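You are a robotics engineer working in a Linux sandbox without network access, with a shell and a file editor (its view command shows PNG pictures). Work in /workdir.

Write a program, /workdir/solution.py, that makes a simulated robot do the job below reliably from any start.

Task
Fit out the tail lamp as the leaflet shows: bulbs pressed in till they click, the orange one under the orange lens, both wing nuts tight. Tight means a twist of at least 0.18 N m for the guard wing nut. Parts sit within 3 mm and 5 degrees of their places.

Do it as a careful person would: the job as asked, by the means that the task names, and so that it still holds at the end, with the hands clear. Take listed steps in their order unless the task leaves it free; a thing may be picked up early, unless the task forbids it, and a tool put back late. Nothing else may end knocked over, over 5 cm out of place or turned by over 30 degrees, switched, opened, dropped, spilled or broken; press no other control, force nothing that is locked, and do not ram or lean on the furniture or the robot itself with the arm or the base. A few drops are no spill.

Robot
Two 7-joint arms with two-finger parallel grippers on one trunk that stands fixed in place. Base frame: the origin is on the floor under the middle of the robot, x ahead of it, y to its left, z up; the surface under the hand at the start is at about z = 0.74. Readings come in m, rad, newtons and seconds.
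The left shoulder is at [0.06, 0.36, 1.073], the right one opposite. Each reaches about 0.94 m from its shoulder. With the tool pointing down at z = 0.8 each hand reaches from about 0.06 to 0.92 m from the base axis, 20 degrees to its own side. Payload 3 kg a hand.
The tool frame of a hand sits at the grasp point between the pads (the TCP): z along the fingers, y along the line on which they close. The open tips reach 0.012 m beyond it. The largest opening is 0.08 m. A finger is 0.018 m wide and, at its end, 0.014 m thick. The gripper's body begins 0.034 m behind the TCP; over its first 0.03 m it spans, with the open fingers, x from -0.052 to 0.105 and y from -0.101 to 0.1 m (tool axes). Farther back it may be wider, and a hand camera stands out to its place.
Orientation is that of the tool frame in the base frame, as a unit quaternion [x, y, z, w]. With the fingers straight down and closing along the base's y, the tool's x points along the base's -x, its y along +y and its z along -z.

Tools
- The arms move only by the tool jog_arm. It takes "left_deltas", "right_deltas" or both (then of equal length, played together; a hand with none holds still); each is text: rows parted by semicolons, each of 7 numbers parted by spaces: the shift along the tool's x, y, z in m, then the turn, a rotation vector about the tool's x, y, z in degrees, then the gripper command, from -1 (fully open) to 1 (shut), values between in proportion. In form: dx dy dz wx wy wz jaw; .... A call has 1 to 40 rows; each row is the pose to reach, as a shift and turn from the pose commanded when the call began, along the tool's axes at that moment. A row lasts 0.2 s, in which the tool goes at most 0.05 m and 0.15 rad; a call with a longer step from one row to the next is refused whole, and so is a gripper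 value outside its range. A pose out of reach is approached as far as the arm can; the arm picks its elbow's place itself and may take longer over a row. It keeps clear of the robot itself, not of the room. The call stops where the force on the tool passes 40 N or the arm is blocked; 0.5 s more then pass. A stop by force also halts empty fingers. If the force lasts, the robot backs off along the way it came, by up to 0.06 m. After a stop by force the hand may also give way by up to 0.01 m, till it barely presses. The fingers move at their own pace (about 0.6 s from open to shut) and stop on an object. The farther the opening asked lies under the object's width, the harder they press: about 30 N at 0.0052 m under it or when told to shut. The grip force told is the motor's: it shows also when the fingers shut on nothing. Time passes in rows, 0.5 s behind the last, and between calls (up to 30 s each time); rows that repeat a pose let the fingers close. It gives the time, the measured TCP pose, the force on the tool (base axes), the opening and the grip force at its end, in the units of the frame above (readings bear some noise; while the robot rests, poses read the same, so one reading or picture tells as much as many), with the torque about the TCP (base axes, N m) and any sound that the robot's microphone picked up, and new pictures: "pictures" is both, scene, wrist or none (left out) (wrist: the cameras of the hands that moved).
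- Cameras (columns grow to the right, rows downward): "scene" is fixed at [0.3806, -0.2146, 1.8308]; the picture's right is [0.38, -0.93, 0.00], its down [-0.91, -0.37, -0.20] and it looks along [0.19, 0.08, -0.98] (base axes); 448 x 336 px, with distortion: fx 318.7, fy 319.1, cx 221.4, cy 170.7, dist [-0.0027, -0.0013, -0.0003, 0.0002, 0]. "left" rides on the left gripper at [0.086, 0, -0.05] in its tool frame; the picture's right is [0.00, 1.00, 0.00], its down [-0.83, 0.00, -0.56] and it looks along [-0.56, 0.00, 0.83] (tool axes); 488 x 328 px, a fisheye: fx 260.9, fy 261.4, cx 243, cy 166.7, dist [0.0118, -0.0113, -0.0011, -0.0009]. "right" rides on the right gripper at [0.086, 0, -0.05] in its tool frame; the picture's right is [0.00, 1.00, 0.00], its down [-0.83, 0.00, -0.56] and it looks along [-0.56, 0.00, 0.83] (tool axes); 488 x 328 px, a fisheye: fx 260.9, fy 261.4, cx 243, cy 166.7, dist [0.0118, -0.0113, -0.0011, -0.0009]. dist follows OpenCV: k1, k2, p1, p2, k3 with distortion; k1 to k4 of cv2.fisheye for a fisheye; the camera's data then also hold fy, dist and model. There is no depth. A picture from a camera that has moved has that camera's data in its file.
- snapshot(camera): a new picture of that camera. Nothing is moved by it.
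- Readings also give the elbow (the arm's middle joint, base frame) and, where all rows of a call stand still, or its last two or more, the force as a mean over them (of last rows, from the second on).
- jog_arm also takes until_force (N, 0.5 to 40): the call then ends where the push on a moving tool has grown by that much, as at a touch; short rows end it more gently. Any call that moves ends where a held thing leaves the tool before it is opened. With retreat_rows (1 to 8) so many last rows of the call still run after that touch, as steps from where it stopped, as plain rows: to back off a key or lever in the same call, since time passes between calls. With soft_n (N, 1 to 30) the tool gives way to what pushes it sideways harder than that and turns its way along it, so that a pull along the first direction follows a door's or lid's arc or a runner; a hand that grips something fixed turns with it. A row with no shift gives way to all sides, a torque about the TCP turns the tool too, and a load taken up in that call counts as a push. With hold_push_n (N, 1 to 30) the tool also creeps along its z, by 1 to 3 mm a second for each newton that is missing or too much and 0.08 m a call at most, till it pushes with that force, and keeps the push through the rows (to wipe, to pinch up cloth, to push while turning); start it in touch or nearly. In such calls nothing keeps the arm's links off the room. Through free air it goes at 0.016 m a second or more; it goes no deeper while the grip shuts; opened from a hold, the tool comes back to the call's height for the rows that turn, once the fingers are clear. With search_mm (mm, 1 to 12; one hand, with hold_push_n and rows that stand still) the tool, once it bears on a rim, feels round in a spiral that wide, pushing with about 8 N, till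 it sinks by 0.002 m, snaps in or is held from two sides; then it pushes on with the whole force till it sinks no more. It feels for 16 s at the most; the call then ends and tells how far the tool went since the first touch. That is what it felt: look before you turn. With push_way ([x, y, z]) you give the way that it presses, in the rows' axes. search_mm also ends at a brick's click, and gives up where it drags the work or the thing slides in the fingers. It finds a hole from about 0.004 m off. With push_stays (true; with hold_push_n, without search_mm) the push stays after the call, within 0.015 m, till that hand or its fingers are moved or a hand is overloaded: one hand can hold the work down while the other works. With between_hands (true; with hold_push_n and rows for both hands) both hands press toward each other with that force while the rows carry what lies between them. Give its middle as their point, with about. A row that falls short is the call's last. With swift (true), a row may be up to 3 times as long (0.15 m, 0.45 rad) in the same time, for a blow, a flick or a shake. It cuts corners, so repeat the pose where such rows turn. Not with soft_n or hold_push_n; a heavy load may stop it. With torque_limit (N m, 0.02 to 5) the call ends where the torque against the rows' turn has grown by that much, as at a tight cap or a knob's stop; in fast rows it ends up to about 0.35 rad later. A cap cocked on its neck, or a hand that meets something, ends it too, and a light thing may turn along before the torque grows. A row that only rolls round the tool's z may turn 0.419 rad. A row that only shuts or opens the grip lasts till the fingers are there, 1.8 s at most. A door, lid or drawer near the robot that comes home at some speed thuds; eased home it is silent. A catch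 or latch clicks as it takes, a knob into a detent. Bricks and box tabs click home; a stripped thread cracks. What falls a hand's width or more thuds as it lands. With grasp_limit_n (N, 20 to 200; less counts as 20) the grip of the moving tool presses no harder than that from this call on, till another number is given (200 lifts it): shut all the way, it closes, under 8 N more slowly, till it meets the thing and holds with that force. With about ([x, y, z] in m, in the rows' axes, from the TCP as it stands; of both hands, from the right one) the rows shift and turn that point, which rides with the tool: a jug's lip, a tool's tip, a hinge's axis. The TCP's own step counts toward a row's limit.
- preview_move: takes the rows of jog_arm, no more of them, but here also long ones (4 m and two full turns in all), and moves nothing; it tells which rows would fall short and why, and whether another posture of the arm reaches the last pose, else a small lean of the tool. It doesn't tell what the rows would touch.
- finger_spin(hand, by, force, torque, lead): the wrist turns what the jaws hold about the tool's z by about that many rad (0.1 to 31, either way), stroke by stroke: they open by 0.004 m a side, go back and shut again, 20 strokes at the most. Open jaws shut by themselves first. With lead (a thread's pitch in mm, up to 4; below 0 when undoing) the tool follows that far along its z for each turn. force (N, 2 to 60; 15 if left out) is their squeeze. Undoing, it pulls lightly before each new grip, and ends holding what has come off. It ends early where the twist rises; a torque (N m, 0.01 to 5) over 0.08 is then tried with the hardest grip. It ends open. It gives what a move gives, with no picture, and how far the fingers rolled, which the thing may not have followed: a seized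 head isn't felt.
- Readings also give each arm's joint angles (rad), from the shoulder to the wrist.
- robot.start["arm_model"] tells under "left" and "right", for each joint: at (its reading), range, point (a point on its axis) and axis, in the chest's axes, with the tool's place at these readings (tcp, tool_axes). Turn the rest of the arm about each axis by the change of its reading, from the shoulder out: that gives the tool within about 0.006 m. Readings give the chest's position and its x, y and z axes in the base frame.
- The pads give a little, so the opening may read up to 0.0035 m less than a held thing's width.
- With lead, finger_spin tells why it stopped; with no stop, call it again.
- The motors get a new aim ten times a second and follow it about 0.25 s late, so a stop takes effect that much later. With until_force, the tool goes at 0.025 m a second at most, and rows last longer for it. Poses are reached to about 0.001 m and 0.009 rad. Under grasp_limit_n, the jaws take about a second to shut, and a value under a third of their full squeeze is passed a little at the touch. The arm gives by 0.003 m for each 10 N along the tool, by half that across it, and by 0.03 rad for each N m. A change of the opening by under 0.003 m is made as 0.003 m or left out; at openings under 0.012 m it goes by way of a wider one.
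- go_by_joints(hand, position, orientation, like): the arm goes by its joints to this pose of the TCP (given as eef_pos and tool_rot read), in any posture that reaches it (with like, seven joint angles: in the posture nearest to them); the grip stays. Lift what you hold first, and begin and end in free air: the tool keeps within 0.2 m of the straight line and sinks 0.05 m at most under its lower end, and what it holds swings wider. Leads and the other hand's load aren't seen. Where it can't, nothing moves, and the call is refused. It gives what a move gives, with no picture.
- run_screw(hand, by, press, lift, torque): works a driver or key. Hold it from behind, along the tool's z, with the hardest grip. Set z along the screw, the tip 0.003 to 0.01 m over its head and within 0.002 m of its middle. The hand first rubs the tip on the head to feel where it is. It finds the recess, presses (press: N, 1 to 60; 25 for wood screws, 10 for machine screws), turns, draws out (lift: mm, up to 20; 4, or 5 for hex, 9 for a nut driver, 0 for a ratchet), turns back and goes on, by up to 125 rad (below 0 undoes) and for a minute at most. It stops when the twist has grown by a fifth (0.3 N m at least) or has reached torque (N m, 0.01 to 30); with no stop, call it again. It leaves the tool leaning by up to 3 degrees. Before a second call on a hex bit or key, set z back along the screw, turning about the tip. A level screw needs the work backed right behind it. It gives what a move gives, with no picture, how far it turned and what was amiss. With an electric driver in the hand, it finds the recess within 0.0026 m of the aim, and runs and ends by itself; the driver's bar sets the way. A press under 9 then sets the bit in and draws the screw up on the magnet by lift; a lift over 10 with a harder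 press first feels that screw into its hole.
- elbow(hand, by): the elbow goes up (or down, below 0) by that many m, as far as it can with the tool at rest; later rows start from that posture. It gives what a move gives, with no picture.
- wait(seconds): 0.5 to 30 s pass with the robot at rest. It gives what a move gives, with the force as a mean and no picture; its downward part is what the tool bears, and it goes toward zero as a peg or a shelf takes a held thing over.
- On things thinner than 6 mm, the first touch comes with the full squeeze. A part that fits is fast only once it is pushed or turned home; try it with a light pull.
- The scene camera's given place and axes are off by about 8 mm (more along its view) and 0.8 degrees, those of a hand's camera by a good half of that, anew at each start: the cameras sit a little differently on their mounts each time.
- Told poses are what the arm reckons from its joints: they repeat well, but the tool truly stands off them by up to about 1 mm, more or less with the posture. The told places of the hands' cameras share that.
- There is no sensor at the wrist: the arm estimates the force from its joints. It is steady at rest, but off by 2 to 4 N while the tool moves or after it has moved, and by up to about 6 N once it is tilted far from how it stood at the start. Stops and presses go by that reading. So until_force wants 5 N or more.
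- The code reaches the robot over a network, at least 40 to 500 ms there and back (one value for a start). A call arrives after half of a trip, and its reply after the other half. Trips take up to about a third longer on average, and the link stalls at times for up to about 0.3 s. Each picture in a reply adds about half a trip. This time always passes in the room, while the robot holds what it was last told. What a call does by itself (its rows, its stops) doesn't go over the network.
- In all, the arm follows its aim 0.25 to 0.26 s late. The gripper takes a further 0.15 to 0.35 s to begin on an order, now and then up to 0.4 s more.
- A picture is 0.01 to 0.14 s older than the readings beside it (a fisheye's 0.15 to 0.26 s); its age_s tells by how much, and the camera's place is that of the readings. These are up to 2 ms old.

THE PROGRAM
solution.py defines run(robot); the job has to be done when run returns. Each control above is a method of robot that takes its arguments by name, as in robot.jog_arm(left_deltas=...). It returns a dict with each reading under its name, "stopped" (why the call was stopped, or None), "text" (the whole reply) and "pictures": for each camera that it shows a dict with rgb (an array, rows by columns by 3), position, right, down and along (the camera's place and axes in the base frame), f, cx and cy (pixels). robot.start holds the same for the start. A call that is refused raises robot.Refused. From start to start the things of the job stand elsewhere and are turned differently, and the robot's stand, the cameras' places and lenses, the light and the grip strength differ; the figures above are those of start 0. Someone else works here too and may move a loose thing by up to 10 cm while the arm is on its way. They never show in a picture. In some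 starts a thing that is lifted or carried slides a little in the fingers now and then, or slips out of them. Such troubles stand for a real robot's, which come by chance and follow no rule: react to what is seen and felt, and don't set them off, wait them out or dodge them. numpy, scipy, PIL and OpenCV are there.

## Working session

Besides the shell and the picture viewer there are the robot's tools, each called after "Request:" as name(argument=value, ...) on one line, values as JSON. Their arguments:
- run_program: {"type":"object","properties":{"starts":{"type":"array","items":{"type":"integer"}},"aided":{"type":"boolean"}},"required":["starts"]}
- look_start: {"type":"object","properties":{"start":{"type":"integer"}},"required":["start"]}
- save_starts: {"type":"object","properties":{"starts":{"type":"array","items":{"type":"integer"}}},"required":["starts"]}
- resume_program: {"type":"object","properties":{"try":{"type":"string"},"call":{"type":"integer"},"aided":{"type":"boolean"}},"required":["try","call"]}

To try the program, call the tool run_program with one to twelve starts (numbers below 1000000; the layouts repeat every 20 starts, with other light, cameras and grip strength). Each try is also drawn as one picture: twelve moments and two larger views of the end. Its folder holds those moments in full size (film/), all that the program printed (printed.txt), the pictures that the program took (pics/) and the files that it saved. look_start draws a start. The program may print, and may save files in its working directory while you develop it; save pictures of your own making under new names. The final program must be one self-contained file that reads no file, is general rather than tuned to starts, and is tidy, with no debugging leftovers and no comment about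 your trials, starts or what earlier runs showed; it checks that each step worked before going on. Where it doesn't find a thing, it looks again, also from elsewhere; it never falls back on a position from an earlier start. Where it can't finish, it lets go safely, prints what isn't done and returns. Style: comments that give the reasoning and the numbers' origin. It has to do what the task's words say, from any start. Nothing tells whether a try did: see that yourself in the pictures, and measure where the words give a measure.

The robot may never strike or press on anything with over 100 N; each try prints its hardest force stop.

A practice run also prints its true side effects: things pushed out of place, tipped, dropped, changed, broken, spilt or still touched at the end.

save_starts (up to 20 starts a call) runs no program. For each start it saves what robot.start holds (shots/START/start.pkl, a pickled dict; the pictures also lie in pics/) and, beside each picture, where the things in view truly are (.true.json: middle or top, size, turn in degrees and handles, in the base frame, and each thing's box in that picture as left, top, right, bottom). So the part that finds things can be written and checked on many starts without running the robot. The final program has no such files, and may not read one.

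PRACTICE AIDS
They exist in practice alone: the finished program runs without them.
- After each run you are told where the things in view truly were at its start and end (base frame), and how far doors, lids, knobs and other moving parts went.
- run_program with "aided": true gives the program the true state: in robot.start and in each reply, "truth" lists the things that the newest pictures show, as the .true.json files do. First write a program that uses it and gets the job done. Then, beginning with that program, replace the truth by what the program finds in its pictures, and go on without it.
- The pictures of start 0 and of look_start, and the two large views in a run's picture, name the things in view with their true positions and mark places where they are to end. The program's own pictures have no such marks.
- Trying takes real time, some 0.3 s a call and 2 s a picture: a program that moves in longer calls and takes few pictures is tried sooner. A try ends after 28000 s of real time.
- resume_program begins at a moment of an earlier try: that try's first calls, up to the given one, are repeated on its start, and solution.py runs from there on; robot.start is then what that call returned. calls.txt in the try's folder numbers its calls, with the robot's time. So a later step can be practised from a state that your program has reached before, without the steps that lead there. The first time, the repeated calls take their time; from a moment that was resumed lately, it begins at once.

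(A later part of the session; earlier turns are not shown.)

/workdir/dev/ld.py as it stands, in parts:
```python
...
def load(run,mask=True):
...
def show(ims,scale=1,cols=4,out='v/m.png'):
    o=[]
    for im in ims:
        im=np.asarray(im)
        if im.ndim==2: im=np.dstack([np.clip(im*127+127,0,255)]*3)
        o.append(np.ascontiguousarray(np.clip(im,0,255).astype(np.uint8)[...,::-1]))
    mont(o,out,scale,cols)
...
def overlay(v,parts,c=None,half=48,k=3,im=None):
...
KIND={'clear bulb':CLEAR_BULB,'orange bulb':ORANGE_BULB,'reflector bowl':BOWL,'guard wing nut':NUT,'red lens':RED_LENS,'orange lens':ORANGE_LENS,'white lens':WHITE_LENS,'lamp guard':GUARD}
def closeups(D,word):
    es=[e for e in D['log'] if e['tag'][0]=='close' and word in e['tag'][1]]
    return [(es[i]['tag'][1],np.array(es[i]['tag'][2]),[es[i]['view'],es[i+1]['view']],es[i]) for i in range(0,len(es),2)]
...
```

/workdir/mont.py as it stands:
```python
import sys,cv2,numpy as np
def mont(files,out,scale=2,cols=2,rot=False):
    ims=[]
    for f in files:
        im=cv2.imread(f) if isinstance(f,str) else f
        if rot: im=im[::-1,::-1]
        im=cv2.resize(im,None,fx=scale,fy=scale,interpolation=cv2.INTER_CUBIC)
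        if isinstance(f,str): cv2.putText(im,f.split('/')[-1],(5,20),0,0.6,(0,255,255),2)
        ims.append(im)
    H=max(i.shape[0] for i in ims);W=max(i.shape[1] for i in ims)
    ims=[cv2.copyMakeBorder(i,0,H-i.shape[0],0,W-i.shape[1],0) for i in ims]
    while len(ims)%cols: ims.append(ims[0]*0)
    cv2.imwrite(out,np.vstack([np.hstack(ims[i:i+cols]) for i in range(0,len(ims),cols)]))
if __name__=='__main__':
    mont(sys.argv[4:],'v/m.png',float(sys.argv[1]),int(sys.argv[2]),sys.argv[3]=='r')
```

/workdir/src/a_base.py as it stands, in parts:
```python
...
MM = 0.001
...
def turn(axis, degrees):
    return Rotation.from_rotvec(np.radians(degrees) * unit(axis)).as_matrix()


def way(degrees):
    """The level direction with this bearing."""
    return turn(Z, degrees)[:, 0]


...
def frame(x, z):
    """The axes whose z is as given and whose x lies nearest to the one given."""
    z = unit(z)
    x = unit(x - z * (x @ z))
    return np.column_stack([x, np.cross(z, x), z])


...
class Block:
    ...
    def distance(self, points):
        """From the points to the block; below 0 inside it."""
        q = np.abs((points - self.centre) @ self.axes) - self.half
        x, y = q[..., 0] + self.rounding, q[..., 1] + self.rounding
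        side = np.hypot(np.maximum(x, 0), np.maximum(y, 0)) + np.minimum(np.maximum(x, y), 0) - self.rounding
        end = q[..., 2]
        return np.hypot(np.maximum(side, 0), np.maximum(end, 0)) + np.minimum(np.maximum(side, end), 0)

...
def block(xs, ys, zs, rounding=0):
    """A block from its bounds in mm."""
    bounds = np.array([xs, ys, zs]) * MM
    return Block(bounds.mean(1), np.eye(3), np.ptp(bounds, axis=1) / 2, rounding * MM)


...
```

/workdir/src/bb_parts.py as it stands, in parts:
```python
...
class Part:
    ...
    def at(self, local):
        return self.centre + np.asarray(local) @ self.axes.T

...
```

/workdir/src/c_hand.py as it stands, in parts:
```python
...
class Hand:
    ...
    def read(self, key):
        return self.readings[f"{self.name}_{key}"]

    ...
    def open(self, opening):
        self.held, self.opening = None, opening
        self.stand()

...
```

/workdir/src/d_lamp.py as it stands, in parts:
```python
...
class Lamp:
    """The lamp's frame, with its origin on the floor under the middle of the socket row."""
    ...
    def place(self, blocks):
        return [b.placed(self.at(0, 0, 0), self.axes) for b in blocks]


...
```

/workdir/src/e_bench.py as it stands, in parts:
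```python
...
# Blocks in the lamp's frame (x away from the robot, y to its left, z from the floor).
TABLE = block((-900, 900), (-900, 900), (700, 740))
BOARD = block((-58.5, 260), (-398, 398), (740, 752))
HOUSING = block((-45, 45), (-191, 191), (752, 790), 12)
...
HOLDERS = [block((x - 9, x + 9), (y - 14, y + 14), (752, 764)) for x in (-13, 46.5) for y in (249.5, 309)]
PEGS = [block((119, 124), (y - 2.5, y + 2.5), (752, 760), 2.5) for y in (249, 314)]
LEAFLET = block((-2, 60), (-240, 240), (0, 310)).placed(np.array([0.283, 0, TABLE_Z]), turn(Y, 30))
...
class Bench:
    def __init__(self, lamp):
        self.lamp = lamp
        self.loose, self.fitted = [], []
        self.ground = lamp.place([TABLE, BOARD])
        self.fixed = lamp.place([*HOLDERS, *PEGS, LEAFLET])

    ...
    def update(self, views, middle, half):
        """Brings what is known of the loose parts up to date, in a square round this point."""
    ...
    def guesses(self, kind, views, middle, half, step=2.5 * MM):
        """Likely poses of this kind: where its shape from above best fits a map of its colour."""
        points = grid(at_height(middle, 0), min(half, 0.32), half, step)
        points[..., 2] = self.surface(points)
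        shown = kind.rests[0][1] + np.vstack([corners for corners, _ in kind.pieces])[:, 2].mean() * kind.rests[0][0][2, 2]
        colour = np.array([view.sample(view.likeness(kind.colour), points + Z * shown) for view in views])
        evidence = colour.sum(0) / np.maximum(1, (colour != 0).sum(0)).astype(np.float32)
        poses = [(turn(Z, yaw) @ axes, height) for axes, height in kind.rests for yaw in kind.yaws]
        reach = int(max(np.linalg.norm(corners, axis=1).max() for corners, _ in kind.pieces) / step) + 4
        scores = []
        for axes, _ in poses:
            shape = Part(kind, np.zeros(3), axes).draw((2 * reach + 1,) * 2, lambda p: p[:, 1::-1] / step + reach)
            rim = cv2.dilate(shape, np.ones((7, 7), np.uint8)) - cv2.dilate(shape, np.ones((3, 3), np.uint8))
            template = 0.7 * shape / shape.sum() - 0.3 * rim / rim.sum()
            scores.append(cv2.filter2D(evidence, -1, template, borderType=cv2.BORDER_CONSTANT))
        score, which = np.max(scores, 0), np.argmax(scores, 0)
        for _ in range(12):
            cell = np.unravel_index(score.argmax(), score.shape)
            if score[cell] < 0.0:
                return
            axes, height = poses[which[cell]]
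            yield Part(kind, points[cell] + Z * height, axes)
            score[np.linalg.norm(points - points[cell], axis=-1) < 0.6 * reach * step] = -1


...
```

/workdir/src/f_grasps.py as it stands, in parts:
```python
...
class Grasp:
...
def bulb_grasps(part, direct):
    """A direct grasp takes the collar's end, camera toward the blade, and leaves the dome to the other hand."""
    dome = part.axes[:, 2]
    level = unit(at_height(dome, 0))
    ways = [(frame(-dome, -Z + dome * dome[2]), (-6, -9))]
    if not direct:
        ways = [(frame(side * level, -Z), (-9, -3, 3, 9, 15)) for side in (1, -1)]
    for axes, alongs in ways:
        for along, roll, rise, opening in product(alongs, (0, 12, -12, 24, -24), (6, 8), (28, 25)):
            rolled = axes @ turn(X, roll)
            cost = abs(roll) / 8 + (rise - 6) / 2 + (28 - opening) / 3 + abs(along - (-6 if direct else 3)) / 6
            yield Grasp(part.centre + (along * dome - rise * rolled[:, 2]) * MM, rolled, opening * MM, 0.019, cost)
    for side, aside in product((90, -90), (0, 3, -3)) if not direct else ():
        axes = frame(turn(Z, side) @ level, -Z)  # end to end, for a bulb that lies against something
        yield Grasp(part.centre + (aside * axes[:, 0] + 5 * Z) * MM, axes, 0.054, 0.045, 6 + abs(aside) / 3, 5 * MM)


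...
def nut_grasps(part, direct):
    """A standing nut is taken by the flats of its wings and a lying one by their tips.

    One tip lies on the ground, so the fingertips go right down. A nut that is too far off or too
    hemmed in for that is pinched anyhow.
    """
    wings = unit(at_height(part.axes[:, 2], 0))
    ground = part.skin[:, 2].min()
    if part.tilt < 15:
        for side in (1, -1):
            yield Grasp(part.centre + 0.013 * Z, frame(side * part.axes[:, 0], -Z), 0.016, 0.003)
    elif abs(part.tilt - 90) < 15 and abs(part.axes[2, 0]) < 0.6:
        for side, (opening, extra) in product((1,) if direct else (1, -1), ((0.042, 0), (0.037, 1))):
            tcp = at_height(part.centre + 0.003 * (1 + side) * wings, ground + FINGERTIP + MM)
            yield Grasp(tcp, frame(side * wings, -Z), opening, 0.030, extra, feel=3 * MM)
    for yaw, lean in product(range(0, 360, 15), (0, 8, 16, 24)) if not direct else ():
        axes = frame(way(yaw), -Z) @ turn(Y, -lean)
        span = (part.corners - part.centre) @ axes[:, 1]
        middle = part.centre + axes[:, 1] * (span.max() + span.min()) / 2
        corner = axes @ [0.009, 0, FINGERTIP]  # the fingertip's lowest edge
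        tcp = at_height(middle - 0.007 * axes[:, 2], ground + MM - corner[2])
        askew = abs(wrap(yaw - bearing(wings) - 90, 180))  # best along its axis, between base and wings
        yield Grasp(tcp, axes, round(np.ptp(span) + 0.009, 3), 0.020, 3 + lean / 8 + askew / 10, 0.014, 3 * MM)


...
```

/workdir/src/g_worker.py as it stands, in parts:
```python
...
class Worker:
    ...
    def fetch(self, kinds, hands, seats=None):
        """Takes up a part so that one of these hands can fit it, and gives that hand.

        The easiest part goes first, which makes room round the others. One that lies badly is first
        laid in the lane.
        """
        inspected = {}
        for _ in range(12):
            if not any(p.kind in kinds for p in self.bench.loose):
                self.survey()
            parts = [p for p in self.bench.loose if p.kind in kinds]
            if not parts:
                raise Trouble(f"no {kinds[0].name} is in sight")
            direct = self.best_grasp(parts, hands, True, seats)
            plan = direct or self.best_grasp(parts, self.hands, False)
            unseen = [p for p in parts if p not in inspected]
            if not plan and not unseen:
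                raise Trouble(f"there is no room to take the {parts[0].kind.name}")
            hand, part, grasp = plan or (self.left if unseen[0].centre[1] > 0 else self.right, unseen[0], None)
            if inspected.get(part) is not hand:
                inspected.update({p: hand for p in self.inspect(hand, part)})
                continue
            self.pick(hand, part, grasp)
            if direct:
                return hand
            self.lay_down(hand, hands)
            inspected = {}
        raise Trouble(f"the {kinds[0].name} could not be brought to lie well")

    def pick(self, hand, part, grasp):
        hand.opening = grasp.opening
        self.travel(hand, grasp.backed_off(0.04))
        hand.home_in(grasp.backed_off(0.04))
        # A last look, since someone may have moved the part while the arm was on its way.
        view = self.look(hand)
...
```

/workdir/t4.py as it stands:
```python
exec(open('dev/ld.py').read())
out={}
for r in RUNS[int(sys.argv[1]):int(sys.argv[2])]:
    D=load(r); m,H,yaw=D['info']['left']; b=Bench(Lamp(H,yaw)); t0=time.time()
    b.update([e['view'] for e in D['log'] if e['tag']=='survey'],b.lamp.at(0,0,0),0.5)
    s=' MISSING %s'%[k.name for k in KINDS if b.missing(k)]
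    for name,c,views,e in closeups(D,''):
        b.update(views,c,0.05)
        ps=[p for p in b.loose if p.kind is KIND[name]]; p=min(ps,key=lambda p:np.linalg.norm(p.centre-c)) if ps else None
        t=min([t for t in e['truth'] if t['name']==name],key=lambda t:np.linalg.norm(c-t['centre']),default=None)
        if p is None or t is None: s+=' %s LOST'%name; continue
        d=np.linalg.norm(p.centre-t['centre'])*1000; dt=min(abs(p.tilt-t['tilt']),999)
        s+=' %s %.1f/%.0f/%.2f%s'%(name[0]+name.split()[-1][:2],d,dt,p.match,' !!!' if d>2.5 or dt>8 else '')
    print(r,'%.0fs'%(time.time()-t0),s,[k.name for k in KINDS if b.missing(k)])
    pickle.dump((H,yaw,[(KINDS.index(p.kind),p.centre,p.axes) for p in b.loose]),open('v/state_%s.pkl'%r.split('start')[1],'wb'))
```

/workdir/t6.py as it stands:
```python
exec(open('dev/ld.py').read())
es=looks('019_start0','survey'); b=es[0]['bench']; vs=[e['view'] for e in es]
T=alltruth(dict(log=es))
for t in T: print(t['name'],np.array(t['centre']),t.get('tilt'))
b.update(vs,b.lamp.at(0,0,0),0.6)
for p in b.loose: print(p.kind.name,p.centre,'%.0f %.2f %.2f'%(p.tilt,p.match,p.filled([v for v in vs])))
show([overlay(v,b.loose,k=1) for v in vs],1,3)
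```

```bash
cd /workdir && for r in 004 005 006 007; do echo "=== $r"; awk '/^def run/{f=1} f' runs/${r}_start0/solution.py | head -70; ls runs/${r}_start0 runs/${r}_start0/pics | tr '\n' ' '; done | cut -c1-260; cut -c1-200 runs/006_start0/printed.txt | tail -60
```

```text
=== 004
def run(robot):
    b=Bot(robot)
    b.move('left',[0.45,0.45,1.05],DOWN)
    H=np.array([0.6,-0.03,0.775])
    for h,other in (('right','left'),('left','right')):
        k=0
        for yaw,tilt,dist,dy in [(0,34,0.2,0),(0,0,0.2,0),(60,15,0.19,0),(100,25,0.19,0),(-60,15,0.19,0),(-100,25,0.19,0),(0,20,0.15,0.08),(0,20,0.15,-0.08)]:
            R=rz(yaw)@ry(tilt)@DOWN
            p,R=view(H+[0,dy,0],dist,R)
            if abs(yaw)>0 and k==4: b.move(h,*view(H,0.2,DOWN))
            b.move(h,p,R,hold=2)
            print(h,np.round(1000*(b.pose(h)[0]-p),1),np.round(Rot.from_matrix(b.pose(h)[1]@R.T).as_rotvec(degrees=True),2),b.last[h+'_joint angles'])
            if k<3:
                b.last=robot.wait(seconds=1)
                print('  w',np.round(1000*(b.pose(h)[0]-p),1),np.round(Rot.from_matrix(b.pose(h)[1]@R.T).as_rotvec(degrees=True),2))
                b.move(h,p,R,hold=2)
                print('  2',np.round(1000*(b.pose(h)[0]-p),1),np.round(Rot.from_matrix(b.pose(h)[1]@R.T).as_rotvec(degrees=True),2))
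            b.snap(h,f'cal_{h}_{k}'); k+=1
        b.move(h,[0.45,0.3 if h=='left' else -0.45,1.05],DOWN)
    # handover V
    C=np.array([0.5,0.0,1.0]); s=np.sqrt(.5)
    def frame(x,z):
        x=np.array(x,float);z=np.array(z,float); return np.column_stack([x,np.cross(z,x),z])
    RL=frame([0,s,-s],[0,-s,-s]); RR=frame([0,-s,-s],[0,s,-s])
    b.move('left',C+[0,0.1,0.05],RL,jaw=0.5); print(b.last['text'])
    b.move('left',C,RL,jaw=0.5)
    b.move('right',C-RR[:,2]*0.15,RR,jaw=0.1); print(b.last['text'])
    b.snap('left','v1'); b.snap('right','v2'); b.snap('scene','v3')
    for d in (0.08,0.05,0.035,0.025,0.02,0.015,0.01):
        r=robot.preview_move(right_deltas=rows_to(b,'right',C-RR[:,2]*d,RR)); print(d,r['text'])
    b.move('right',C-RR[:,2]*0.06,RR,step=0.01); print(b.last['text'])
    b.snap('left','v4'); b.snap('right','v5'); b.snap('scene','v6')
    b.move('right',C-RR[:,2]*0.025,RR,step=0.005,until_force=8); print(b.last['text'])
    b.snap('left','v7'); b.snap('right','v8'); b.snap('scene','v9')
runs/004_start0: cal_left_0.pkl cal_left_1.pkl cal_left_2.pkl cal_left_3.pkl cal_left_4.pkl cal_left_5.pkl cal_left_6.pkl cal_left_7.pkl cal_right_0.pkl cal_right_1.pkl cal_right_2.pkl cal_right_3.pkl cal_right_4.pkl cal_right_5.pkl cal_right_6.pkl cal_right_7
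def run(robot):
    b=Bot(robot); L,R=b.L,b.Rt
    # settling
    p=np.array([0.55,-0.2,0.95]); R.move(p,DOWN); print(R.err(p,DOWN))
    for i in range(3): R.jog('0 0 0 0 0 0 -1;0 0 0 0 0 0 -1'); print('zero',R.err(p,DOWN))
    for i in range(6): R.jog('0.0003 0 0 0 0 0 -1;0.0003 0 0 0 0 0 -1'); print('x-0.3',R.err(p,DOWN))
    for i in range(6): R.jog('-0.0003 0 0 0 0 0 -1;-0.0003 0 0 0 0 0 -1'); print('x+0.3',R.err(p,DOWN))
    R.settle(p,DOWN)
    c=np.array([0.519,0.232,0.75]); a=np.array([np.cos(np.radians(114)),np.sin(np.radians(114)),0])
    G=frame(-a,-Z); g=c-a*0.006+Z*0.004
    L.move(g+Z*0.06,G,w=0.04); L.settle(g+Z*0.06,G); L.state(); b.snap('left')
    L.move(g,G,step=0.015); L.state(); b.snap('left')
    L.grip(0,grasp_limit_n=25)
    L.move(g+Z*0.15,G); L.state(); b.snap('left'); b.tell('bulb')
    C=np.array([0.5,0.0,1.0]); s=np.sqrt(.5)
    RL=frame([0,s,-s],[0,-s,-s]); RR=frame([0,-s,-s],[0,s,-s])
    L.move(C,RL); L.settle(C,RL); b.snap('left'); b.tell('bulb')
    q=C+RL[:,2]*0.004-RR[:,2]*0.0225
    R.move(q-RR[:,2]*0.05,RR,w=0.036); R.settle(q-RR[:,2]*0.05,RR); b.snap('right')
    R.move(q,RR,step=0.005,until_force=8); R.state(); R.settle(q,RR); b.snap('right'); b.snap('left')
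    R.grip(0,grasp_limit_n=40); L.state(); b.snap('right'); b.snap('left'); b.tell('bulb')
    L.grip(0.05); R.state(); b.snap('left'); b.tell('bulb')
    L.move(C-RL[:,2]*0.04,RL); b.snap('right')
    # look at the blade end-on
    tip=q+RR[:,2]*0.0395
    for ang in (0,20):
        Rv=rx(ang)@RL
        L.move(*view(tip,0.075,Rv),w=0.08,hold=2); b.snap('left'); L.state()
runs/005_start0: 0.pkl 1.pkl 10.pkl 11.pkl 12.pkl 2.pkl 3.pkl 4.pkl 5.pkl 6.pkl 7.pkl 8.pkl 9.pkl calls.txt film film.png pics printed.txt solution.py  runs/005_start0/pics: 000_left.json 000_left.png 000_right.json 000_right.png 000_scene.json 000_scene.png 0
def run(robot):
    b=Bot(robot); L,R=b.L,b.Rt
    # outline of the left hand
    L.move([0.5,0.15,1.0],DOWN,w=0.026)
    Rv=frame([0,-0.5625,-0.8268],[0,0.8268,-0.5625])
    Rv=rx(25)@rz(90)@DOWN
    Rv=rx(45)@rz(90)@DOWN
    R.move(*view([0.5,0.15,1.02],0.30,Rv),hold=2); b.snap('right','h0')
    L.move([0.5,0.15,1.0],rz(-90)@DOWN,hold=2); R.move([0.5,-0.07,1.09],Rv,hold=2); b.snap('right','h1')
    L.move([0.5,0.15,1.0],rz(90)@DOWN,hold=2); R.move([0.5,0.03,1.075],Rv,hold=2); b.snap('right','h2')
    R.move([0.5,-0.2,1.05],DOWN)
    # fine positioning by backing off
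    for p in ([0.55,-0.2,0.95],[0.6,-0.05,0.9],[0.62,0.0,0.88]):
        p=np.array(p); L.move([0.5,0.3,1.0],DOWN); R.move(p,DOWN); print('first',R.err(p,DOWN))
        for i in range(4):
            R.jog(R.rows([(p+Z*0.006,DOWN),(p+Z*0.003,DOWN),(p,DOWN)])); print('  again',R.err(p,DOWN))
    R.move([0.5,-0.2,1.05],DOWN)
    c=np.array([0.624,0.402,0.75]); a=np.array([np.cos(np.radians(178)),np.sin(np.radians(178)),0])
    G=frame(-a,-Z); g=c-a*0.006+Z*0.006
    L.move(g+Z*0.1,G,w=0.028); L.move(g+Z*0.05,G); L.settle(g+Z*0.05,G); L.state(); b.snap('left')
    L.move(g,G,step=0.015,until_force=10); L.state(); b.snap('left')
    L.grip(0,grasp_limit_n=25)
    L.move(g+Z*0.15,G); L.state(); b.snap('left'); b.tell('bulb')
    C=np.array([0.5,0.0,1.0]); s=np.sqrt(.5)
    RL=frame([0,s,-s],[0,-s,-s]); RR=frame([0,-s,-s],[0,s,-s])
    L.move(C,RL); L.settle(C,RL); b.snap('left'); b.tell('bulb')
    q=C+RL[:,2]*0.006-RR[:,2]*0.0225
    R.move(q-RR[:,2]*0.05,RR,w=0.036); R.settle(q-RR[:,2]*0.05,RR); b.snap('right')
    R.move(q,RR,step=0.005,until_force=8); R.state(); R.settle(q,RR); b.snap('right'); b.snap('left')
    R.grip(0,grasp_limit_n=40); L.state(); b.snap('right'); b.snap('left'); b.tell('bulb')
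    L.grip(0.05); R.state(); b.snap('left'); b.tell('bulb')
    L.move(C+RL[:,0]*0.03-RL[:,2]*0.03,RL); b.snap('right')
    tip=q+RR[:,2]*0.0395
    for ang in (-20,-45):
        Rv=rx(ang)@RL
        L.move(*view(tip,0.085,Rv),w=0.08,hold=2,until_force=8); b.snap('left'); L.state()
runs/006_start0: 10.pkl 11.pkl 12.pkl 13.pkl 14.pkl 15.pkl 3.pkl 4.pkl 5.pkl 6.pkl 7.pkl 8.pkl 9.pkl calls.txt film film.png h0.pkl h1.pkl h2.pkl pics printed.txt solution.py  runs/006_start0/pics: 000_left.json 000_left.png 000_right.json 000_right.png 000_sc
def run(robot):
    b=Bot(robot); L,R=b.L,b.Rt; R.jaw=1
    L.move([0.5,0.3,1.05],DOWN)
    S=np.array([0.6033,-0.0296+0.126,0.7736]); G=rz(-33)@DOWN
    R.move(S+Z*0.1,G)
    for dx,dy,dyaw in ((0.003,0,0),(0.0012,0,0),(-0.0012,0,0),(0,0.0012,0),(0,0,6),(0,0,0)):
        p=S+[dx,dy,0.040]; Gy=rz(dyaw)@G
        R.move(p+Z*0.004,Gy,step=0.02); R.settle(p+Z*0.004,Gy); R.state('above')
        R.move(p-Z*0.005,Gy,step=0.001,until_force=6); R.state(f'touch {dx} {dy} {dyaw}'); print(R.err(p,Gy))
        b.snap('right'); b.tell('orange bulb')
        if R.p[2]<p[2]-0.003: break
    R.jog('0 0 0 0 0 0 1;'*9+'0 0 0 0 0 0 1',hold_push_n=15,search_mm=3); print(b.last['text'])
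    b.snap('right'); b.tell('orange bulb')
    R.jog('0 0 0 0 0 0 1;'*9+'0 0 0 0 0 0 1',hold_push_n=28); print(b.last['text'])
    b.snap('right'); b.tell('orange bulb'); print([k for k in b.last])
    R.grip(0.026); R.move(R.p+Z*0.06); b.snap('right'); b.tell('orange bulb')
runs/007_start0: 0.pkl 1.pkl 2.pkl 3.pkl 4.pkl 5.pkl calls.txt film film.png pics printed.txt solution.py  runs/007_start0/pics: 094_left.json 094_left.png 108_right.json 108_right.png 117_right.json 117_right.png 123_right.json 123_right.png 126_right.json 12
first (array([-0.2, -0.6, -0.1]), array([-0.34,  0.11,  0.23]))
  again (array([ 0.4,  0.5, -0.3]), array([ 0.11,  0.  , -0.23]))
  again (array([-0.2, -0.1,  0.3]), array([ 0.11,  0.  , -0.23]))
  again (array([-0.3, -0.1,  0.4]), array([0.11, 0.  , 0.34]))
  again (array([ 0.6,  0.2, -0.9]), array([-0.46, -0.23, -0.23]))
first (array([-1.4,  0.3,  0.4]), array([-0.11,  0.23, -0.23]))
  again (array([ 0.4, -0.5,  0. ]), array([ 0.11, -0.23,  0.34]))
  again (array([ 0.2,  0.4, -0.1]), array([-0.11,  0.23,  0.34]))
  again (array([0. , 0.2, 0.3]), array([ 0.11, -0.23, -0.23]))
  again (array([-0.3, -0.4, -0.2]), array([-0.11,  0.23, -0.23]))
first (array([-0.1, -0.1,  0.5]), array([-0.11,  0.23,  0.23]))
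  again (array([ 0. ,  0.2, -0.7]), array([ 0.23, -0.34, -0.23]))
  again (array([0.1, 0.3, 0.1]), array([0.  , 0.11, 0.34]))
  again (array([0. , 0.1, 0.3]), array([ 0.  ,  0.11, -0.23]))
  again (array([-0.1, -0.4,  0. ]), array([ 0.11, -0.23,  0.11]))
   settle 4 [ 0.1 -0.3 -0.3] [ 0.22 -0.35  0.05]
 left [0.6301, 0.4015, 0.8057] F [1.4, 0.8, -1.0] T [-0.07, 0.03, -0.04] w 0.0288 0.0 j7 -3.236
 left [0.6291, 0.4015, 0.7558] F [1.2, 0.8, 1.6] T [0.12, -0.02, -0.09] w 0.0288 0.1 j7 -3.266
left grip 0.0192 23.4 [1.2, 0.7, 1.5]
 left [0.6301, 0.4019, 0.9062] F [0.9, 2.3, -0.8] T [-0.36, 0.2, 0.02] w 0.0192 23.4 j7 -3.236
   TRUE orange bulb [0.625, 0.402, 0.9] 88.0 90
   TRUE clear bulb [0.496, 0.086, 0.75] -85.0 90
   TRUE clear bulb [0.557, 0.239, 0.762] -154.0 90
   TRUE clear bulb [0.519, 0.232, 0.75] 114.0 90
   settle 4 [-0.1  0.2  0. ] [-0.15  0.01 -0.18]
   TRUE orange bulb [0.5, -0.008, 0.999] -155.0 45
   TRUE clear bulb [0.496, 0.086, 0.75] -85.0 90
   TRUE clear bulb [0.557, 0.239, 0.762] -154.0 90
   TRUE clear bulb [0.519, 0.232, 0.75] 114.0 90
   settle 4 [ 0.1 -0.1 -0. ] [ 0.08  0.06 -0.15]
 right [0.4993, -0.02, 1.0117] F [-0.8, -0.3, 0.1] T [0.06, -0.26, -0.01] w 0.0364 0.0 j7 -1.93
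   settle 4 [0.2 0.8 0.2] [-0.18 -0.04 -0.11]
right grip 0.0188 29.9 [-2.0, 0.1, -0.2]
 left [0.4999, 0.0005, 1.0001] F [0.0, 1.7, -1.0] T [0.05, 0.02, 0.01] w 0.0192 23.6 j7 -1.937
   TRUE orange bulb [0.5, -0.008, 0.999] -155.0 45
   TRUE clear bulb [0.496, 0.086, 0.75] -85.0 90
   TRUE clear bulb [0.557, 0.239, 0.762] -154.0 90
   TRUE clear bulb [0.519, 0.232, 0.75] 114.0 90
left grip 0.0504 0.1 [-0.2, 1.1, -0.9]
 right [0.5001, -0.0196, 1.0117] F [-1.8, 1.4, -0.6] T [0.02, -0.26, -0.08] w 0.0188 29.9 j7 -1.927
   TRUE orange bulb [0.5, -0.007, 0.999] -155.0 45
   TRUE clear bulb [0.496, 0.086, 0.75] -85.0 90
   TRUE clear bulb [0.557, 0.239, 0.762] -154.0 90
   TRUE clear bulb [0.519, 0.232, 0.75] 114.0 90
 left [0.5005, 0.0099, 1.0265] F [-1.9, 1.5, -1.8] T [-0.27, -0.03, 0.01] w 0.08 0.1 j7 -2.271
 left [0.5003, 0.028, 1.0222] F [-2.6, 0.9, -0.4] T [-0.11, 0.1, 0.38] w 0.08 0.1 j7 -2.595
```

```bash
cd /workdir && cat > t8.py <<'EOF'
exec(open('dev/ld.py').read())
ims=[]
for f in ('006_start0/7','006_start0/8','006_start0/14','006_start0/15','005_start0/11','005_start0/3'):
    e=pickle.load(open(f'runs/{f}.pkl','rb')); ims.append(e['pic']['rgb'])
show(ims,1.3,2)
EOF
python3 t8.py
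```

```text
(no output)
```

View /workdir/v/m.png

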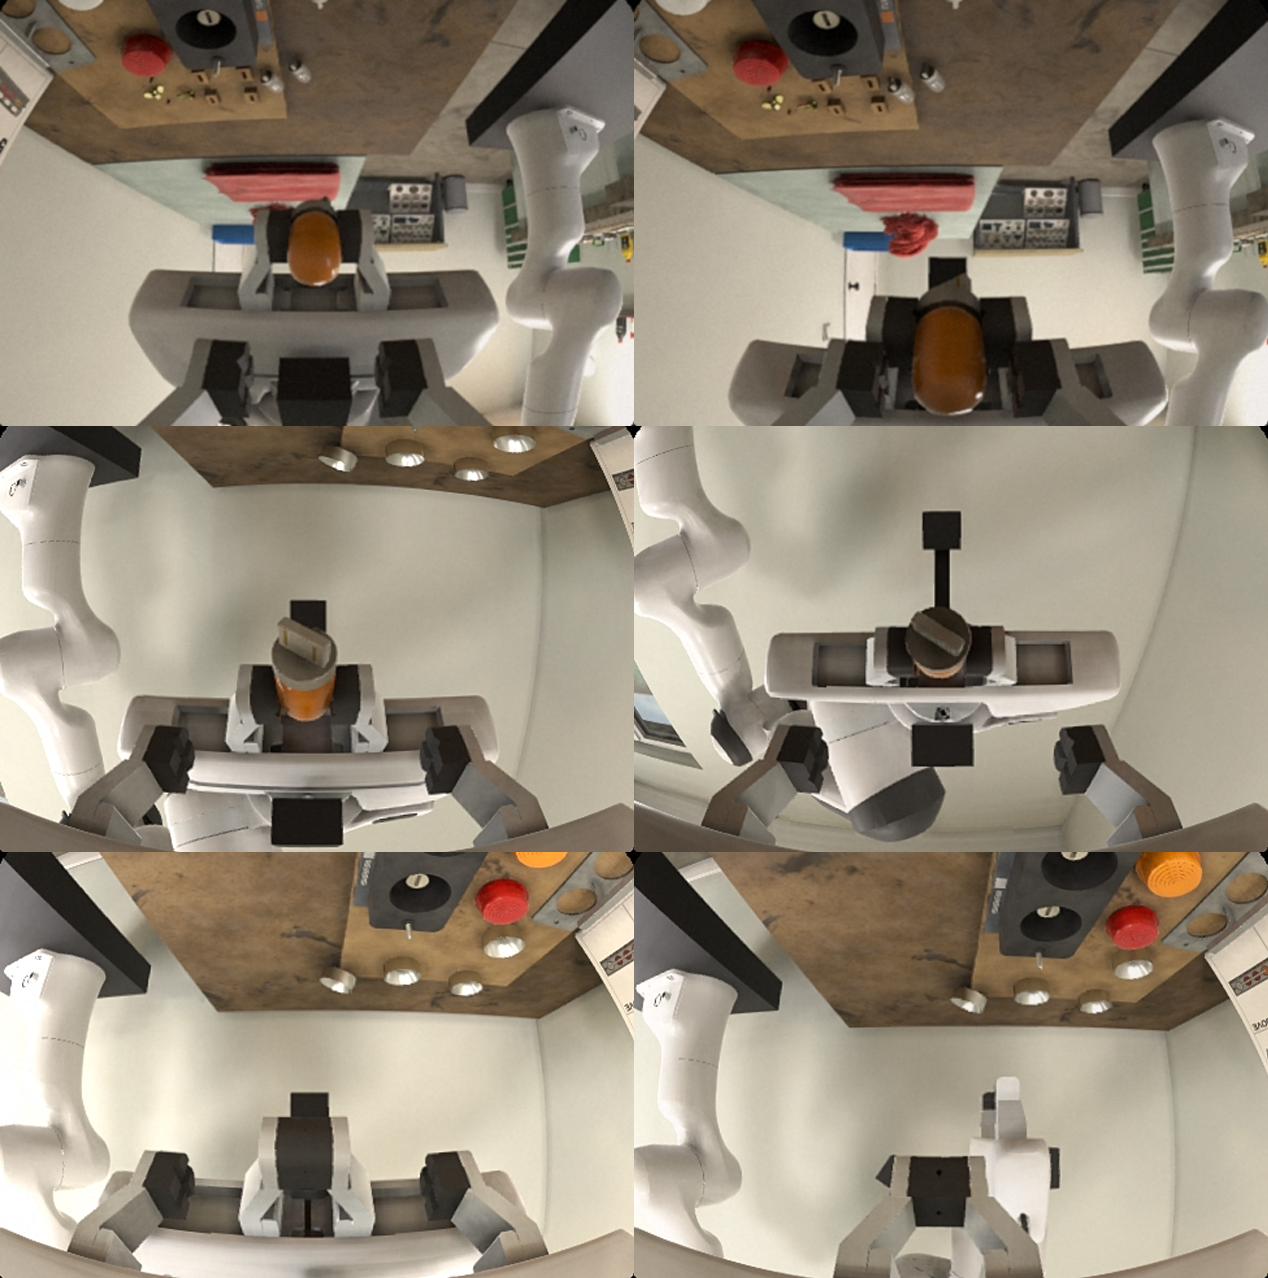

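```bash
cd /workdir && cp -r src dev/src_v2 && python3 - <<'EOF'
import re
def sub(f,a,b):
    s=open(f).read(); assert s.count(a)==1,(f,a,s.count(a)); open(f,'w').write(s.replace(a,b))
f='src/e_bench.py'
sub(f,"TABLE = block((-900, 900), (-900, 900), (700, 740))\n","TABLE = block((-330, 430), (-575, 575), (600, 740))\nWALL = block((-900, 900), (-700, -575), (600, 2000))\n")
sub(f,"lamp.place([*HOLDERS, *PEGS, LEAFLET])","lamp.place([*HOLDERS, *PEGS, WALL, LEAFLET])")
sub(f,"""        poses = [(turn(Z, yaw) @ axes, height)""","""        evidence *= self.ground[0].distance(points - 0.07 * Z) < -0.02  # what lies beyond the table is pale too
        poses = [(turn(Z, yaw) @ axes, height)""")
f='src/f_grasps.py'
sub(f,"""    for side, aside in product((90, -90), (0, 3, -3)) if not direct else ():
        axes = frame(turn(Z, side) @ level, -Z)  # end to end, for a bulb that lies against something
        yield Grasp(part.centre + (aside * axes[:, 0] + 5 * Z) * MM, axes, 0.054, 0.045, 6 + abs(aside) / 3, 5 * MM)
""","""    if direct:
        return
    for side, aside in product((90, -90), (0, 3, -3)):
        axes = frame(turn(Z, side) @ level, -Z)  # end to end, for a bulb that lies against something
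        yield Grasp(part.centre + (aside * axes[:, 0] + 5 * Z) * MM, axes, 0.054, 0.045, 6 + abs(aside) / 3, 5 * MM)
    # A bulb wedged between things is pinched by the very tips, which hold till 3 mm over its axis.
    for side, along, roll, rise in product((1, -1), (-6, 3, 9), (0, 12, -12), (13, 15.5)):
        axes = frame(side * dome, -Z + dome * dome[2]) @ turn(X, roll)
        cost = 4 + abs(roll) / 8 + (rise - 13) + abs(along - 3) / 6
        yield Grasp(part.centre + (along * dome - rise * axes[:, 2]) * MM, axes, 0.026, 0.018, cost, 3.5 * MM, 3 * MM)
""")
sub(f,"""            yield Grasp(tcp, frame(side * wings, -Z), opening, 0.030, extra, feel=3 * MM)
    for yaw, lean in product(range(0, 360, 15), (0, 8, 16, 24)) if not direct else ():
        axes = frame(way(yaw), -Z) @ turn(Y, -lean)
        span = (part.corners - part.centre) @ axes[:, 1]
        middle = part.centre + axes[:, 1] * (span.max() + span.min()) / 2
""","""            yield Grasp(tcp, frame(side * wings, -Z), opening, 0.030, 1 + extra, feel=3 * MM)
    for yaw, lean, aside in product(range(0, 360, 15), (0, 8, 16, 24), (0, 5, -5)) if not direct else ():
        axes = frame(way(yaw), -Z) @ turn(Y, -lean)
        span = (part.corners - part.centre) @ axes[:, 1]
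        middle = part.centre + axes[:, 1] * (span.max() + span.min()) / 2 + aside * MM * way(yaw)
""")
sub(f,"""        yield Grasp(tcp, axes, round(np.ptp(span) + 0.009, 3), 0.020, 3 + lean / 8 + askew / 10, 0.014, 3 * MM)""",
"""        cost = 4 + lean / 8 + askew / 10 + abs(aside) / 3
        yield Grasp(tcp, axes, round(np.ptp(span) + 0.009, 3), 0.020, cost, 0.014, 3 * MM)""")
EOF
python3 t6.py | tail -16; (python3 t4.py 0 8 > v/t4a.txt &  python3 t4.py 8 16 > v/t4b.txt; wait); cat v/t4a.txt v/t4b.txt | cut -c1-250; python3 t3.py
```

```text
tail lamp housing [ 0.599 -0.024  0.782] 0
red lens [0.703 0.156 0.768] 0 0.85 0.00
red lens [ 0.715 -0.179  0.768] 0 0.85 0.00
orange lens [ 0.7   -0.074  0.774] 14 0.86 -1.00
guard [ 0.823 -0.029  0.771] 0 0.79 0.00
white lens [0.717 0.021 0.768] 0 0.86 0.00
bowl [ 0.543 -0.42   0.763] 23 0.84 0.00
bowl [ 0.764 -0.407  0.763] 0 0.89 0.78
bowl [ 0.64  -0.378  0.763] 0 0.89 0.00
bowl [ 0.759 -0.261  0.763] 0 0.87 0.00
orange bulb [0.623 0.399 0.756] 90 0.88 0.00
clear bulb [0.496 0.086 0.75 ] 90 0.93 0.00
clear bulb [0.52  0.232 0.75 ] 90 0.87 0.00
clear bulb [0.556 0.238 0.767] 103 0.84 0.00
wing nut [0.731 0.249 0.762] 69 0.87 -0.72
wing nut [0.687 0.269 0.759] 90 0.85 -1.00
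018_start2 5s  MISSING [] obu 2.1/0/0.86 cbu 1.3/0/0.87 cbu 2.8/0/0.92 !!! cbu 1.5/0/0.84 gnu 1.0/0/0.84 gnu 1.5/0/0.89 rbo 1.7/0/0.88 rbo 0.5/1/0.86 rbo 0.4/0/0.91 rbo 0.4/0/0.89 []
018_start3 5s  MISSING [] obu 1.0/0/0.85 cbu 1.2/0/0.91 cbu 1.4/0/0.90 cbu 1.2/0/0.93 gnu 1.7/0/0.85 gnu 0.5/0/0.86 rbo 2.0/0/0.84 rbo 1.5/0/0.93 rbo 2.3/0/0.91 rbo 2.0/0/0.92 []
018_start4 6s  MISSING [] obu 1.6/0/0.83 cbu 1.1/0/0.88 cbu 1.5/0/0.85 cbu 1.9/0/0.82 gnu 0.0/0/0.83 gnu 1.3/0/0.84 rbo 0.6/0/0.76 rbo 0.6/0/0.79 rbo 0.5/0/0.81 rbo 0.4/0/0.77 []
018_start6 6s  MISSING [] obu 1.4/0/0.81 cbu 0.7/0/0.85 cbu 0.3/0/0.88 cbu 0.5/0/0.81 gnu 0.9/0/0.82 gnu 1.0/0/0.89 rbo 0.8/0/0.89 rbo 0.8/0/0.89 rbo 0.3/0/0.88 rbo 0.7/0/0.88 []
018_start7 6s  MISSING [] obu 1.0/1/0.85 cbu 0.3/0/0.92 cbu 1.2/0/0.91 cbu 1.0/0/0.90 gnu 0.2/0/0.83 gnu 0.4/0/0.82 rbo 0.6/0/0.72 rbo 0.8/0/0.81 rbo 1.4/0/0.79 rbo 0.8/0/0.84 []
018_start9 7s  MISSING [] obu 1.7/0/0.84 cbu 0.9/0/0.80 cbu 1.4/0/0.83 cbu 1.6/0/0.79 gnu 3.1/3/0.83 !!! gnu 1.7/0/0.78 rbo 0.6/0/0.93 rbo 0.8/0/0.88 rbo 0.9/0/0.90 rbo 0.5/0/0.88 []
018_start10 5s  MISSING [] obu 0.6/0/0.72 cbu 1.3/0/0.86 cbu 4.8/1/0.88 !!! cbu 1.5/0/0.88 gnu 2.1/0/0.89 gnu 1.5/0/0.83 rbo 1.0/0/0.88 rbo 1.0/0/0.88 rbo 1.5/0/0.92 rbo 1.5/0/0.90 []
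018_start11 6s  MISSING [] obu 1.6/0/0.81 cbu 1.7/0/0.90 cbu 1.8/1/0.84 cbu 1.1/0/0.81 gnu 2.0/0/0.89 gnu 1.0/0/0.78 rbo 0.4/0/0.84 rbo 0.4/0/0.86 rbo 0.5/0/0.87 rbo 0.6/0/0.89 []
018_start16 6s  MISSING [] obu 0.4/0/0.87 cbu 1.1/0/0.92 cbu 0.3/0/0.89 cbu 2.3/0/0.88 gnu 0.9/8/0.85 gnu 0.5/0/0.83 rbo 0.2/0/0.86 rbo 1.1/0/0.80 rbo 0.3/0/0.89 rbo 0.6/0/0.88 []
018_start17 7s  MISSING [] obu 1.0/0/0.75 cbu 0.9/0/0.88 cbu 0.8/0/0.85 cbu 0.4/0/0.84 gnu 1.5/0/0.84 gnu 2.2/0/0.69 rbo 0.4/0/0.78 rbo 0.7/0/0.81 rbo 0.7/0/0.87 rbo 0.4/0/0.85 []
018_start18 6s  MISSING [] obu 1.4/0/0.89 cbu 1.1/0/0.90 cbu 1.6/0/0.87 cbu 1.5/0/0.79 gnu 0.9/0/0.88 gnu 2.3/0/0.81 rbo 0.4/0/0.80 rbo 0.1/0/0.83 rbo 0.7/0/0.81 rbo 0.3/0/0.74 []
018_start19 5s  MISSING [] obu 1.4/0/0.81 cbu 0.7/0/0.91 cbu 1.6/1/0.89 cbu 1.4/0/0.92 gnu 1.6/0/0.81 gnu 0.7/0/0.86 rbo 0.6/0/0.84 rbo 0.5/0/0.86 rbo 0.6/0/0.88 rbo 0.7/0/0.87 []
017_start1 6s  MISSING [] obu 0.4/0/0.82 cbu 1.2/0/0.93 cbu 1.6/0/0.91 cbu 1.0/0/0.93 gnu 0.8/0/0.87 gnu 1.5/0/0.86 rbo 0.5/1/0.74 rbo 0.7/0/0.80 rbo 0.7/0/0.74 rbo 0.6/0/0.75 []
017_start5 5s  MISSING [] obu 0.3/0/0.81 cbu 0.8/0/0.93 cbu 1.1/0/0.92 cbu 0.7/0/0.82 gnu 0.8/0/0.89 gnu 0.8/0/0.90 rbo 0.7/0/0.84 rbo 0.8/0/0.86 rbo 0.9/0/0.87 rbo 0.9/0/0.89 []
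017_start12 6s  MISSING [] obu 0.7/3/0.81 cbu 1.0/0/0.94 cbu 0.9/0/0.91 cbu 3.5/0/0.95 !!! gnu 1.1/0/0.88 gnu 1.3/0/0.87 rbo 0.4/0/0.93 rbo 0.6/0/0.92 rbo 0.7/0/0.92 rbo 0.6/0/0.92 []
017_start15 6s  MISSING [] obu 0.2/0/0.87 cbu 4.1/2/0.88 !!! cbu 0.6/0/0.89 cbu 0.7/0/0.87 gnu 0.8/0/0.85 gnu 1.1/0/0.89 rbo 0.3/0/0.82 rbo 0.3/0/0.87 rbo 0.5/0/0.81 rbo 0.4/0/0.88 []
1 3.7s  [orange bulb direct c4.2 lean0 w19 l] [guard RELOC c1.0 lean10 w16 r] [wing nut RELOC c1.0 lean0 w30 l]
10 3.9s  [clear bulb direct c6.0 lean0 w19 l] [clear bulb RELOC c5.5 lean12 w18 r] [orange bulb RELOC c9.2 lean0 w45 l] [guard RELOC c1.3 lean13 w16 r]
11 3.3s  [orange lens direct c4.5 lean19 w56 r] [guard RELOC c1.3 lean13 w16 r] [wing nut RELOC c4.7 lean0 w20 l]
12 3.1s  [guard RELOC c2.5 lean25 w16 r] [wing nut RELOC c2.8 lean0 w30 l] [wing nut RELOC c7.1 lean16 w20 l]
15 4.9s  [orange bulb direct c3.7 lean12 w19 l] [clear bulb RELOC c9.5 lean12 w18 l] [clear bulb RELOC c11.8 lean0 w18 r] [wing nut RELOC c4.7 lean0 w20 l]
16 4.9s  [orange bulb direct c3.6 lean12 w19 l] [clear bulb RELOC c3.5 lean12 w19 l] [clear bulb RELOC c8.5 lean12 w18 r] [wing nut RELOC c1.0 lean0 w30 l] [wing nut RELOC c7.0 lean0 w20 l]
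17 4.9s  [clear bulb RELOC c1.3 lean0 w19 l] [orange bulb RELOC c2.2 lean0 w19 l] [clear bulb RELOC c11.0 lean12 w18 l] [guard RELOC c3.4 lean34 w16 r] [wing nut RELOC c4.5 lean0 w20 l] [wing nut RELOC c12.8 lean16 w20 l]
18 4.3s  [clear bulb RELOC c10.1 lean12 w18 r] [wing nut RELOC c1.0 lean0 w30 l]
19 3.7s  [orange bulb RELOC c11.6 lean0 w18 r] [wing nut RELOC c1.0 lean0 w30 l]
2 4.1s  [clear bulb RELOC c2.3 lean0 w19 l]
3 3.7s  [orange bulb direct c3.2 lean12 w19 l] [guard direct c3.3 lean0 w14 r] [wing nut RELOC c1.0 lean0 w30 l]
4 3.4s  [clear bulb direct c5.7 lean12 w19 l] [guard direct c3.1 lean0 w14 r]
5 3.9s  [clear bulb RELOC c0.0 lean0 w19 l] [clear bulb RELOC c4.4 lean0 w19 l] [orange bulb RELOC c5.5 lean12 w18 r] [guard RELOC c3.4 lean34 w16 r] [wing nut RELOC c10.8 lean24 w20 l]
6 3.6s  [clear bulb direct c3.4 lean0 w19 l] [orange bulb RELOC c0.0 lean0 w19 l] [guard RELOC c1.3 lean13 w16 l] [wing nut RELOC c5.3 lean0 w20 l]
7 3.2s  [guard RELOC c1.6 lean16 w16 l]
9 4.2s  [clear bulb RELOC c0.0 lean0 w19 l] [clear bulb RELOC c10.2 lean0 w45 l] [guard RELOC c1.0 lean10 w16 r] [wing nut RELOC c6.7 lean0 w20 l]
```

```bash
cd /workdir && cat > t9.py <<'EOF'
exec(open('dev/ld.py').read())
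ims=[]
for r in ('018_start2','018_start10','017_start12','017_start15','018_start9'):
    D=load(r); m,H,yaw=D['info']['left']; b=Bench(Lamp(H,yaw)); t0=time.time()
    b.update([e['view'] for e in D['log'] if e['tag']=='survey'],b.lamp.at(0,0,0),0.5)
    for name,c,views,e in closeups(D,''):
        b.update(views,c,0.05)
        ps=[p for p in b.loose if p.kind is KIND[name]]; p=min(ps,key=lambda p:np.linalg.norm(p.centre-c))
        t=min([t for t in e['truth'] if t['name']==name],key=lambda t:np.linalg.norm(c-t['centre']),default=None)
        d=np.linalg.norm(p.centre-t['centre'])*1000
        if d>2.5:
            print(r,name,(p.centre-t['centre'])*1000,c,t,p.axes[:,2],p.match); ims+=[overlay(v,[p],p.centre,60,3) for v in views]
show(ims,1,4)
EOF
python3 t9.py
```

```text
018_start2 clear bulb [-0.639  1.909  1.969] [0.474 0.167 0.75 ] {'name': 'clear bulb', 'centre': [0.474, 0.167, 0.75], 'size': [0.02, 0.02, 0.046], 'yaw': 151.0, 'tilt': 90, 'foot_top_z': [0.74, 0.76]} [-0.877  0.481  0.   ] 0.9214964740991518
018_start10 clear bulb [-3.012  0.82   3.608] [0.535 0.312 0.757] {'name': 'clear bulb', 'centre': [0.535, 0.312, 0.757], 'size': [0.02, 0.02, 0.046], 'yaw': 152.0, 'tilt': 123, 'foot_top_z': [0.734, 0.78]} [-0.825 -0.063 -0.561] 0.8764991144355979
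017_start12 clear bulb [-1.528  0.962  3.028] [0.586 0.217 0.757] {'name': 'clear bulb', 'centre': [0.586, 0.217, 0.757], 'size': [0.02, 0.02, 0.046], 'yaw': -155.0, 'tilt': 122, 'foot_top_z': [0.733, 0.781]} [-0.756  0.389 -0.527] 0.948802199788944
017_start15 clear bulb [-1.959  0.106  3.587] [0.485 0.263 0.757] {'name': 'clear bulb', 'centre': [0.485, 0.263, 0.757], 'size': [0.02, 0.02, 0.046], 'yaw': -162.0, 'tilt': 122, 'foot_top_z': [0.734, 0.78]} [-0.813  0.162 -0.56 ] 0.8774359087151096
018_start9 guard wing nut [-2.356 -0.674  1.845] [0.776 0.328 0.75 ] {'name': 'guard wing nut', 'centre': [0.776, 0.328, 0.75], 'size': [0.032, 0.014, 0.019], 'yaw': -68.0, 'tilt': 70, 'foot_top_z': [0.732, 0.767]} [-0.943 -0.146  0.3  ] 0.8291488769694543
```

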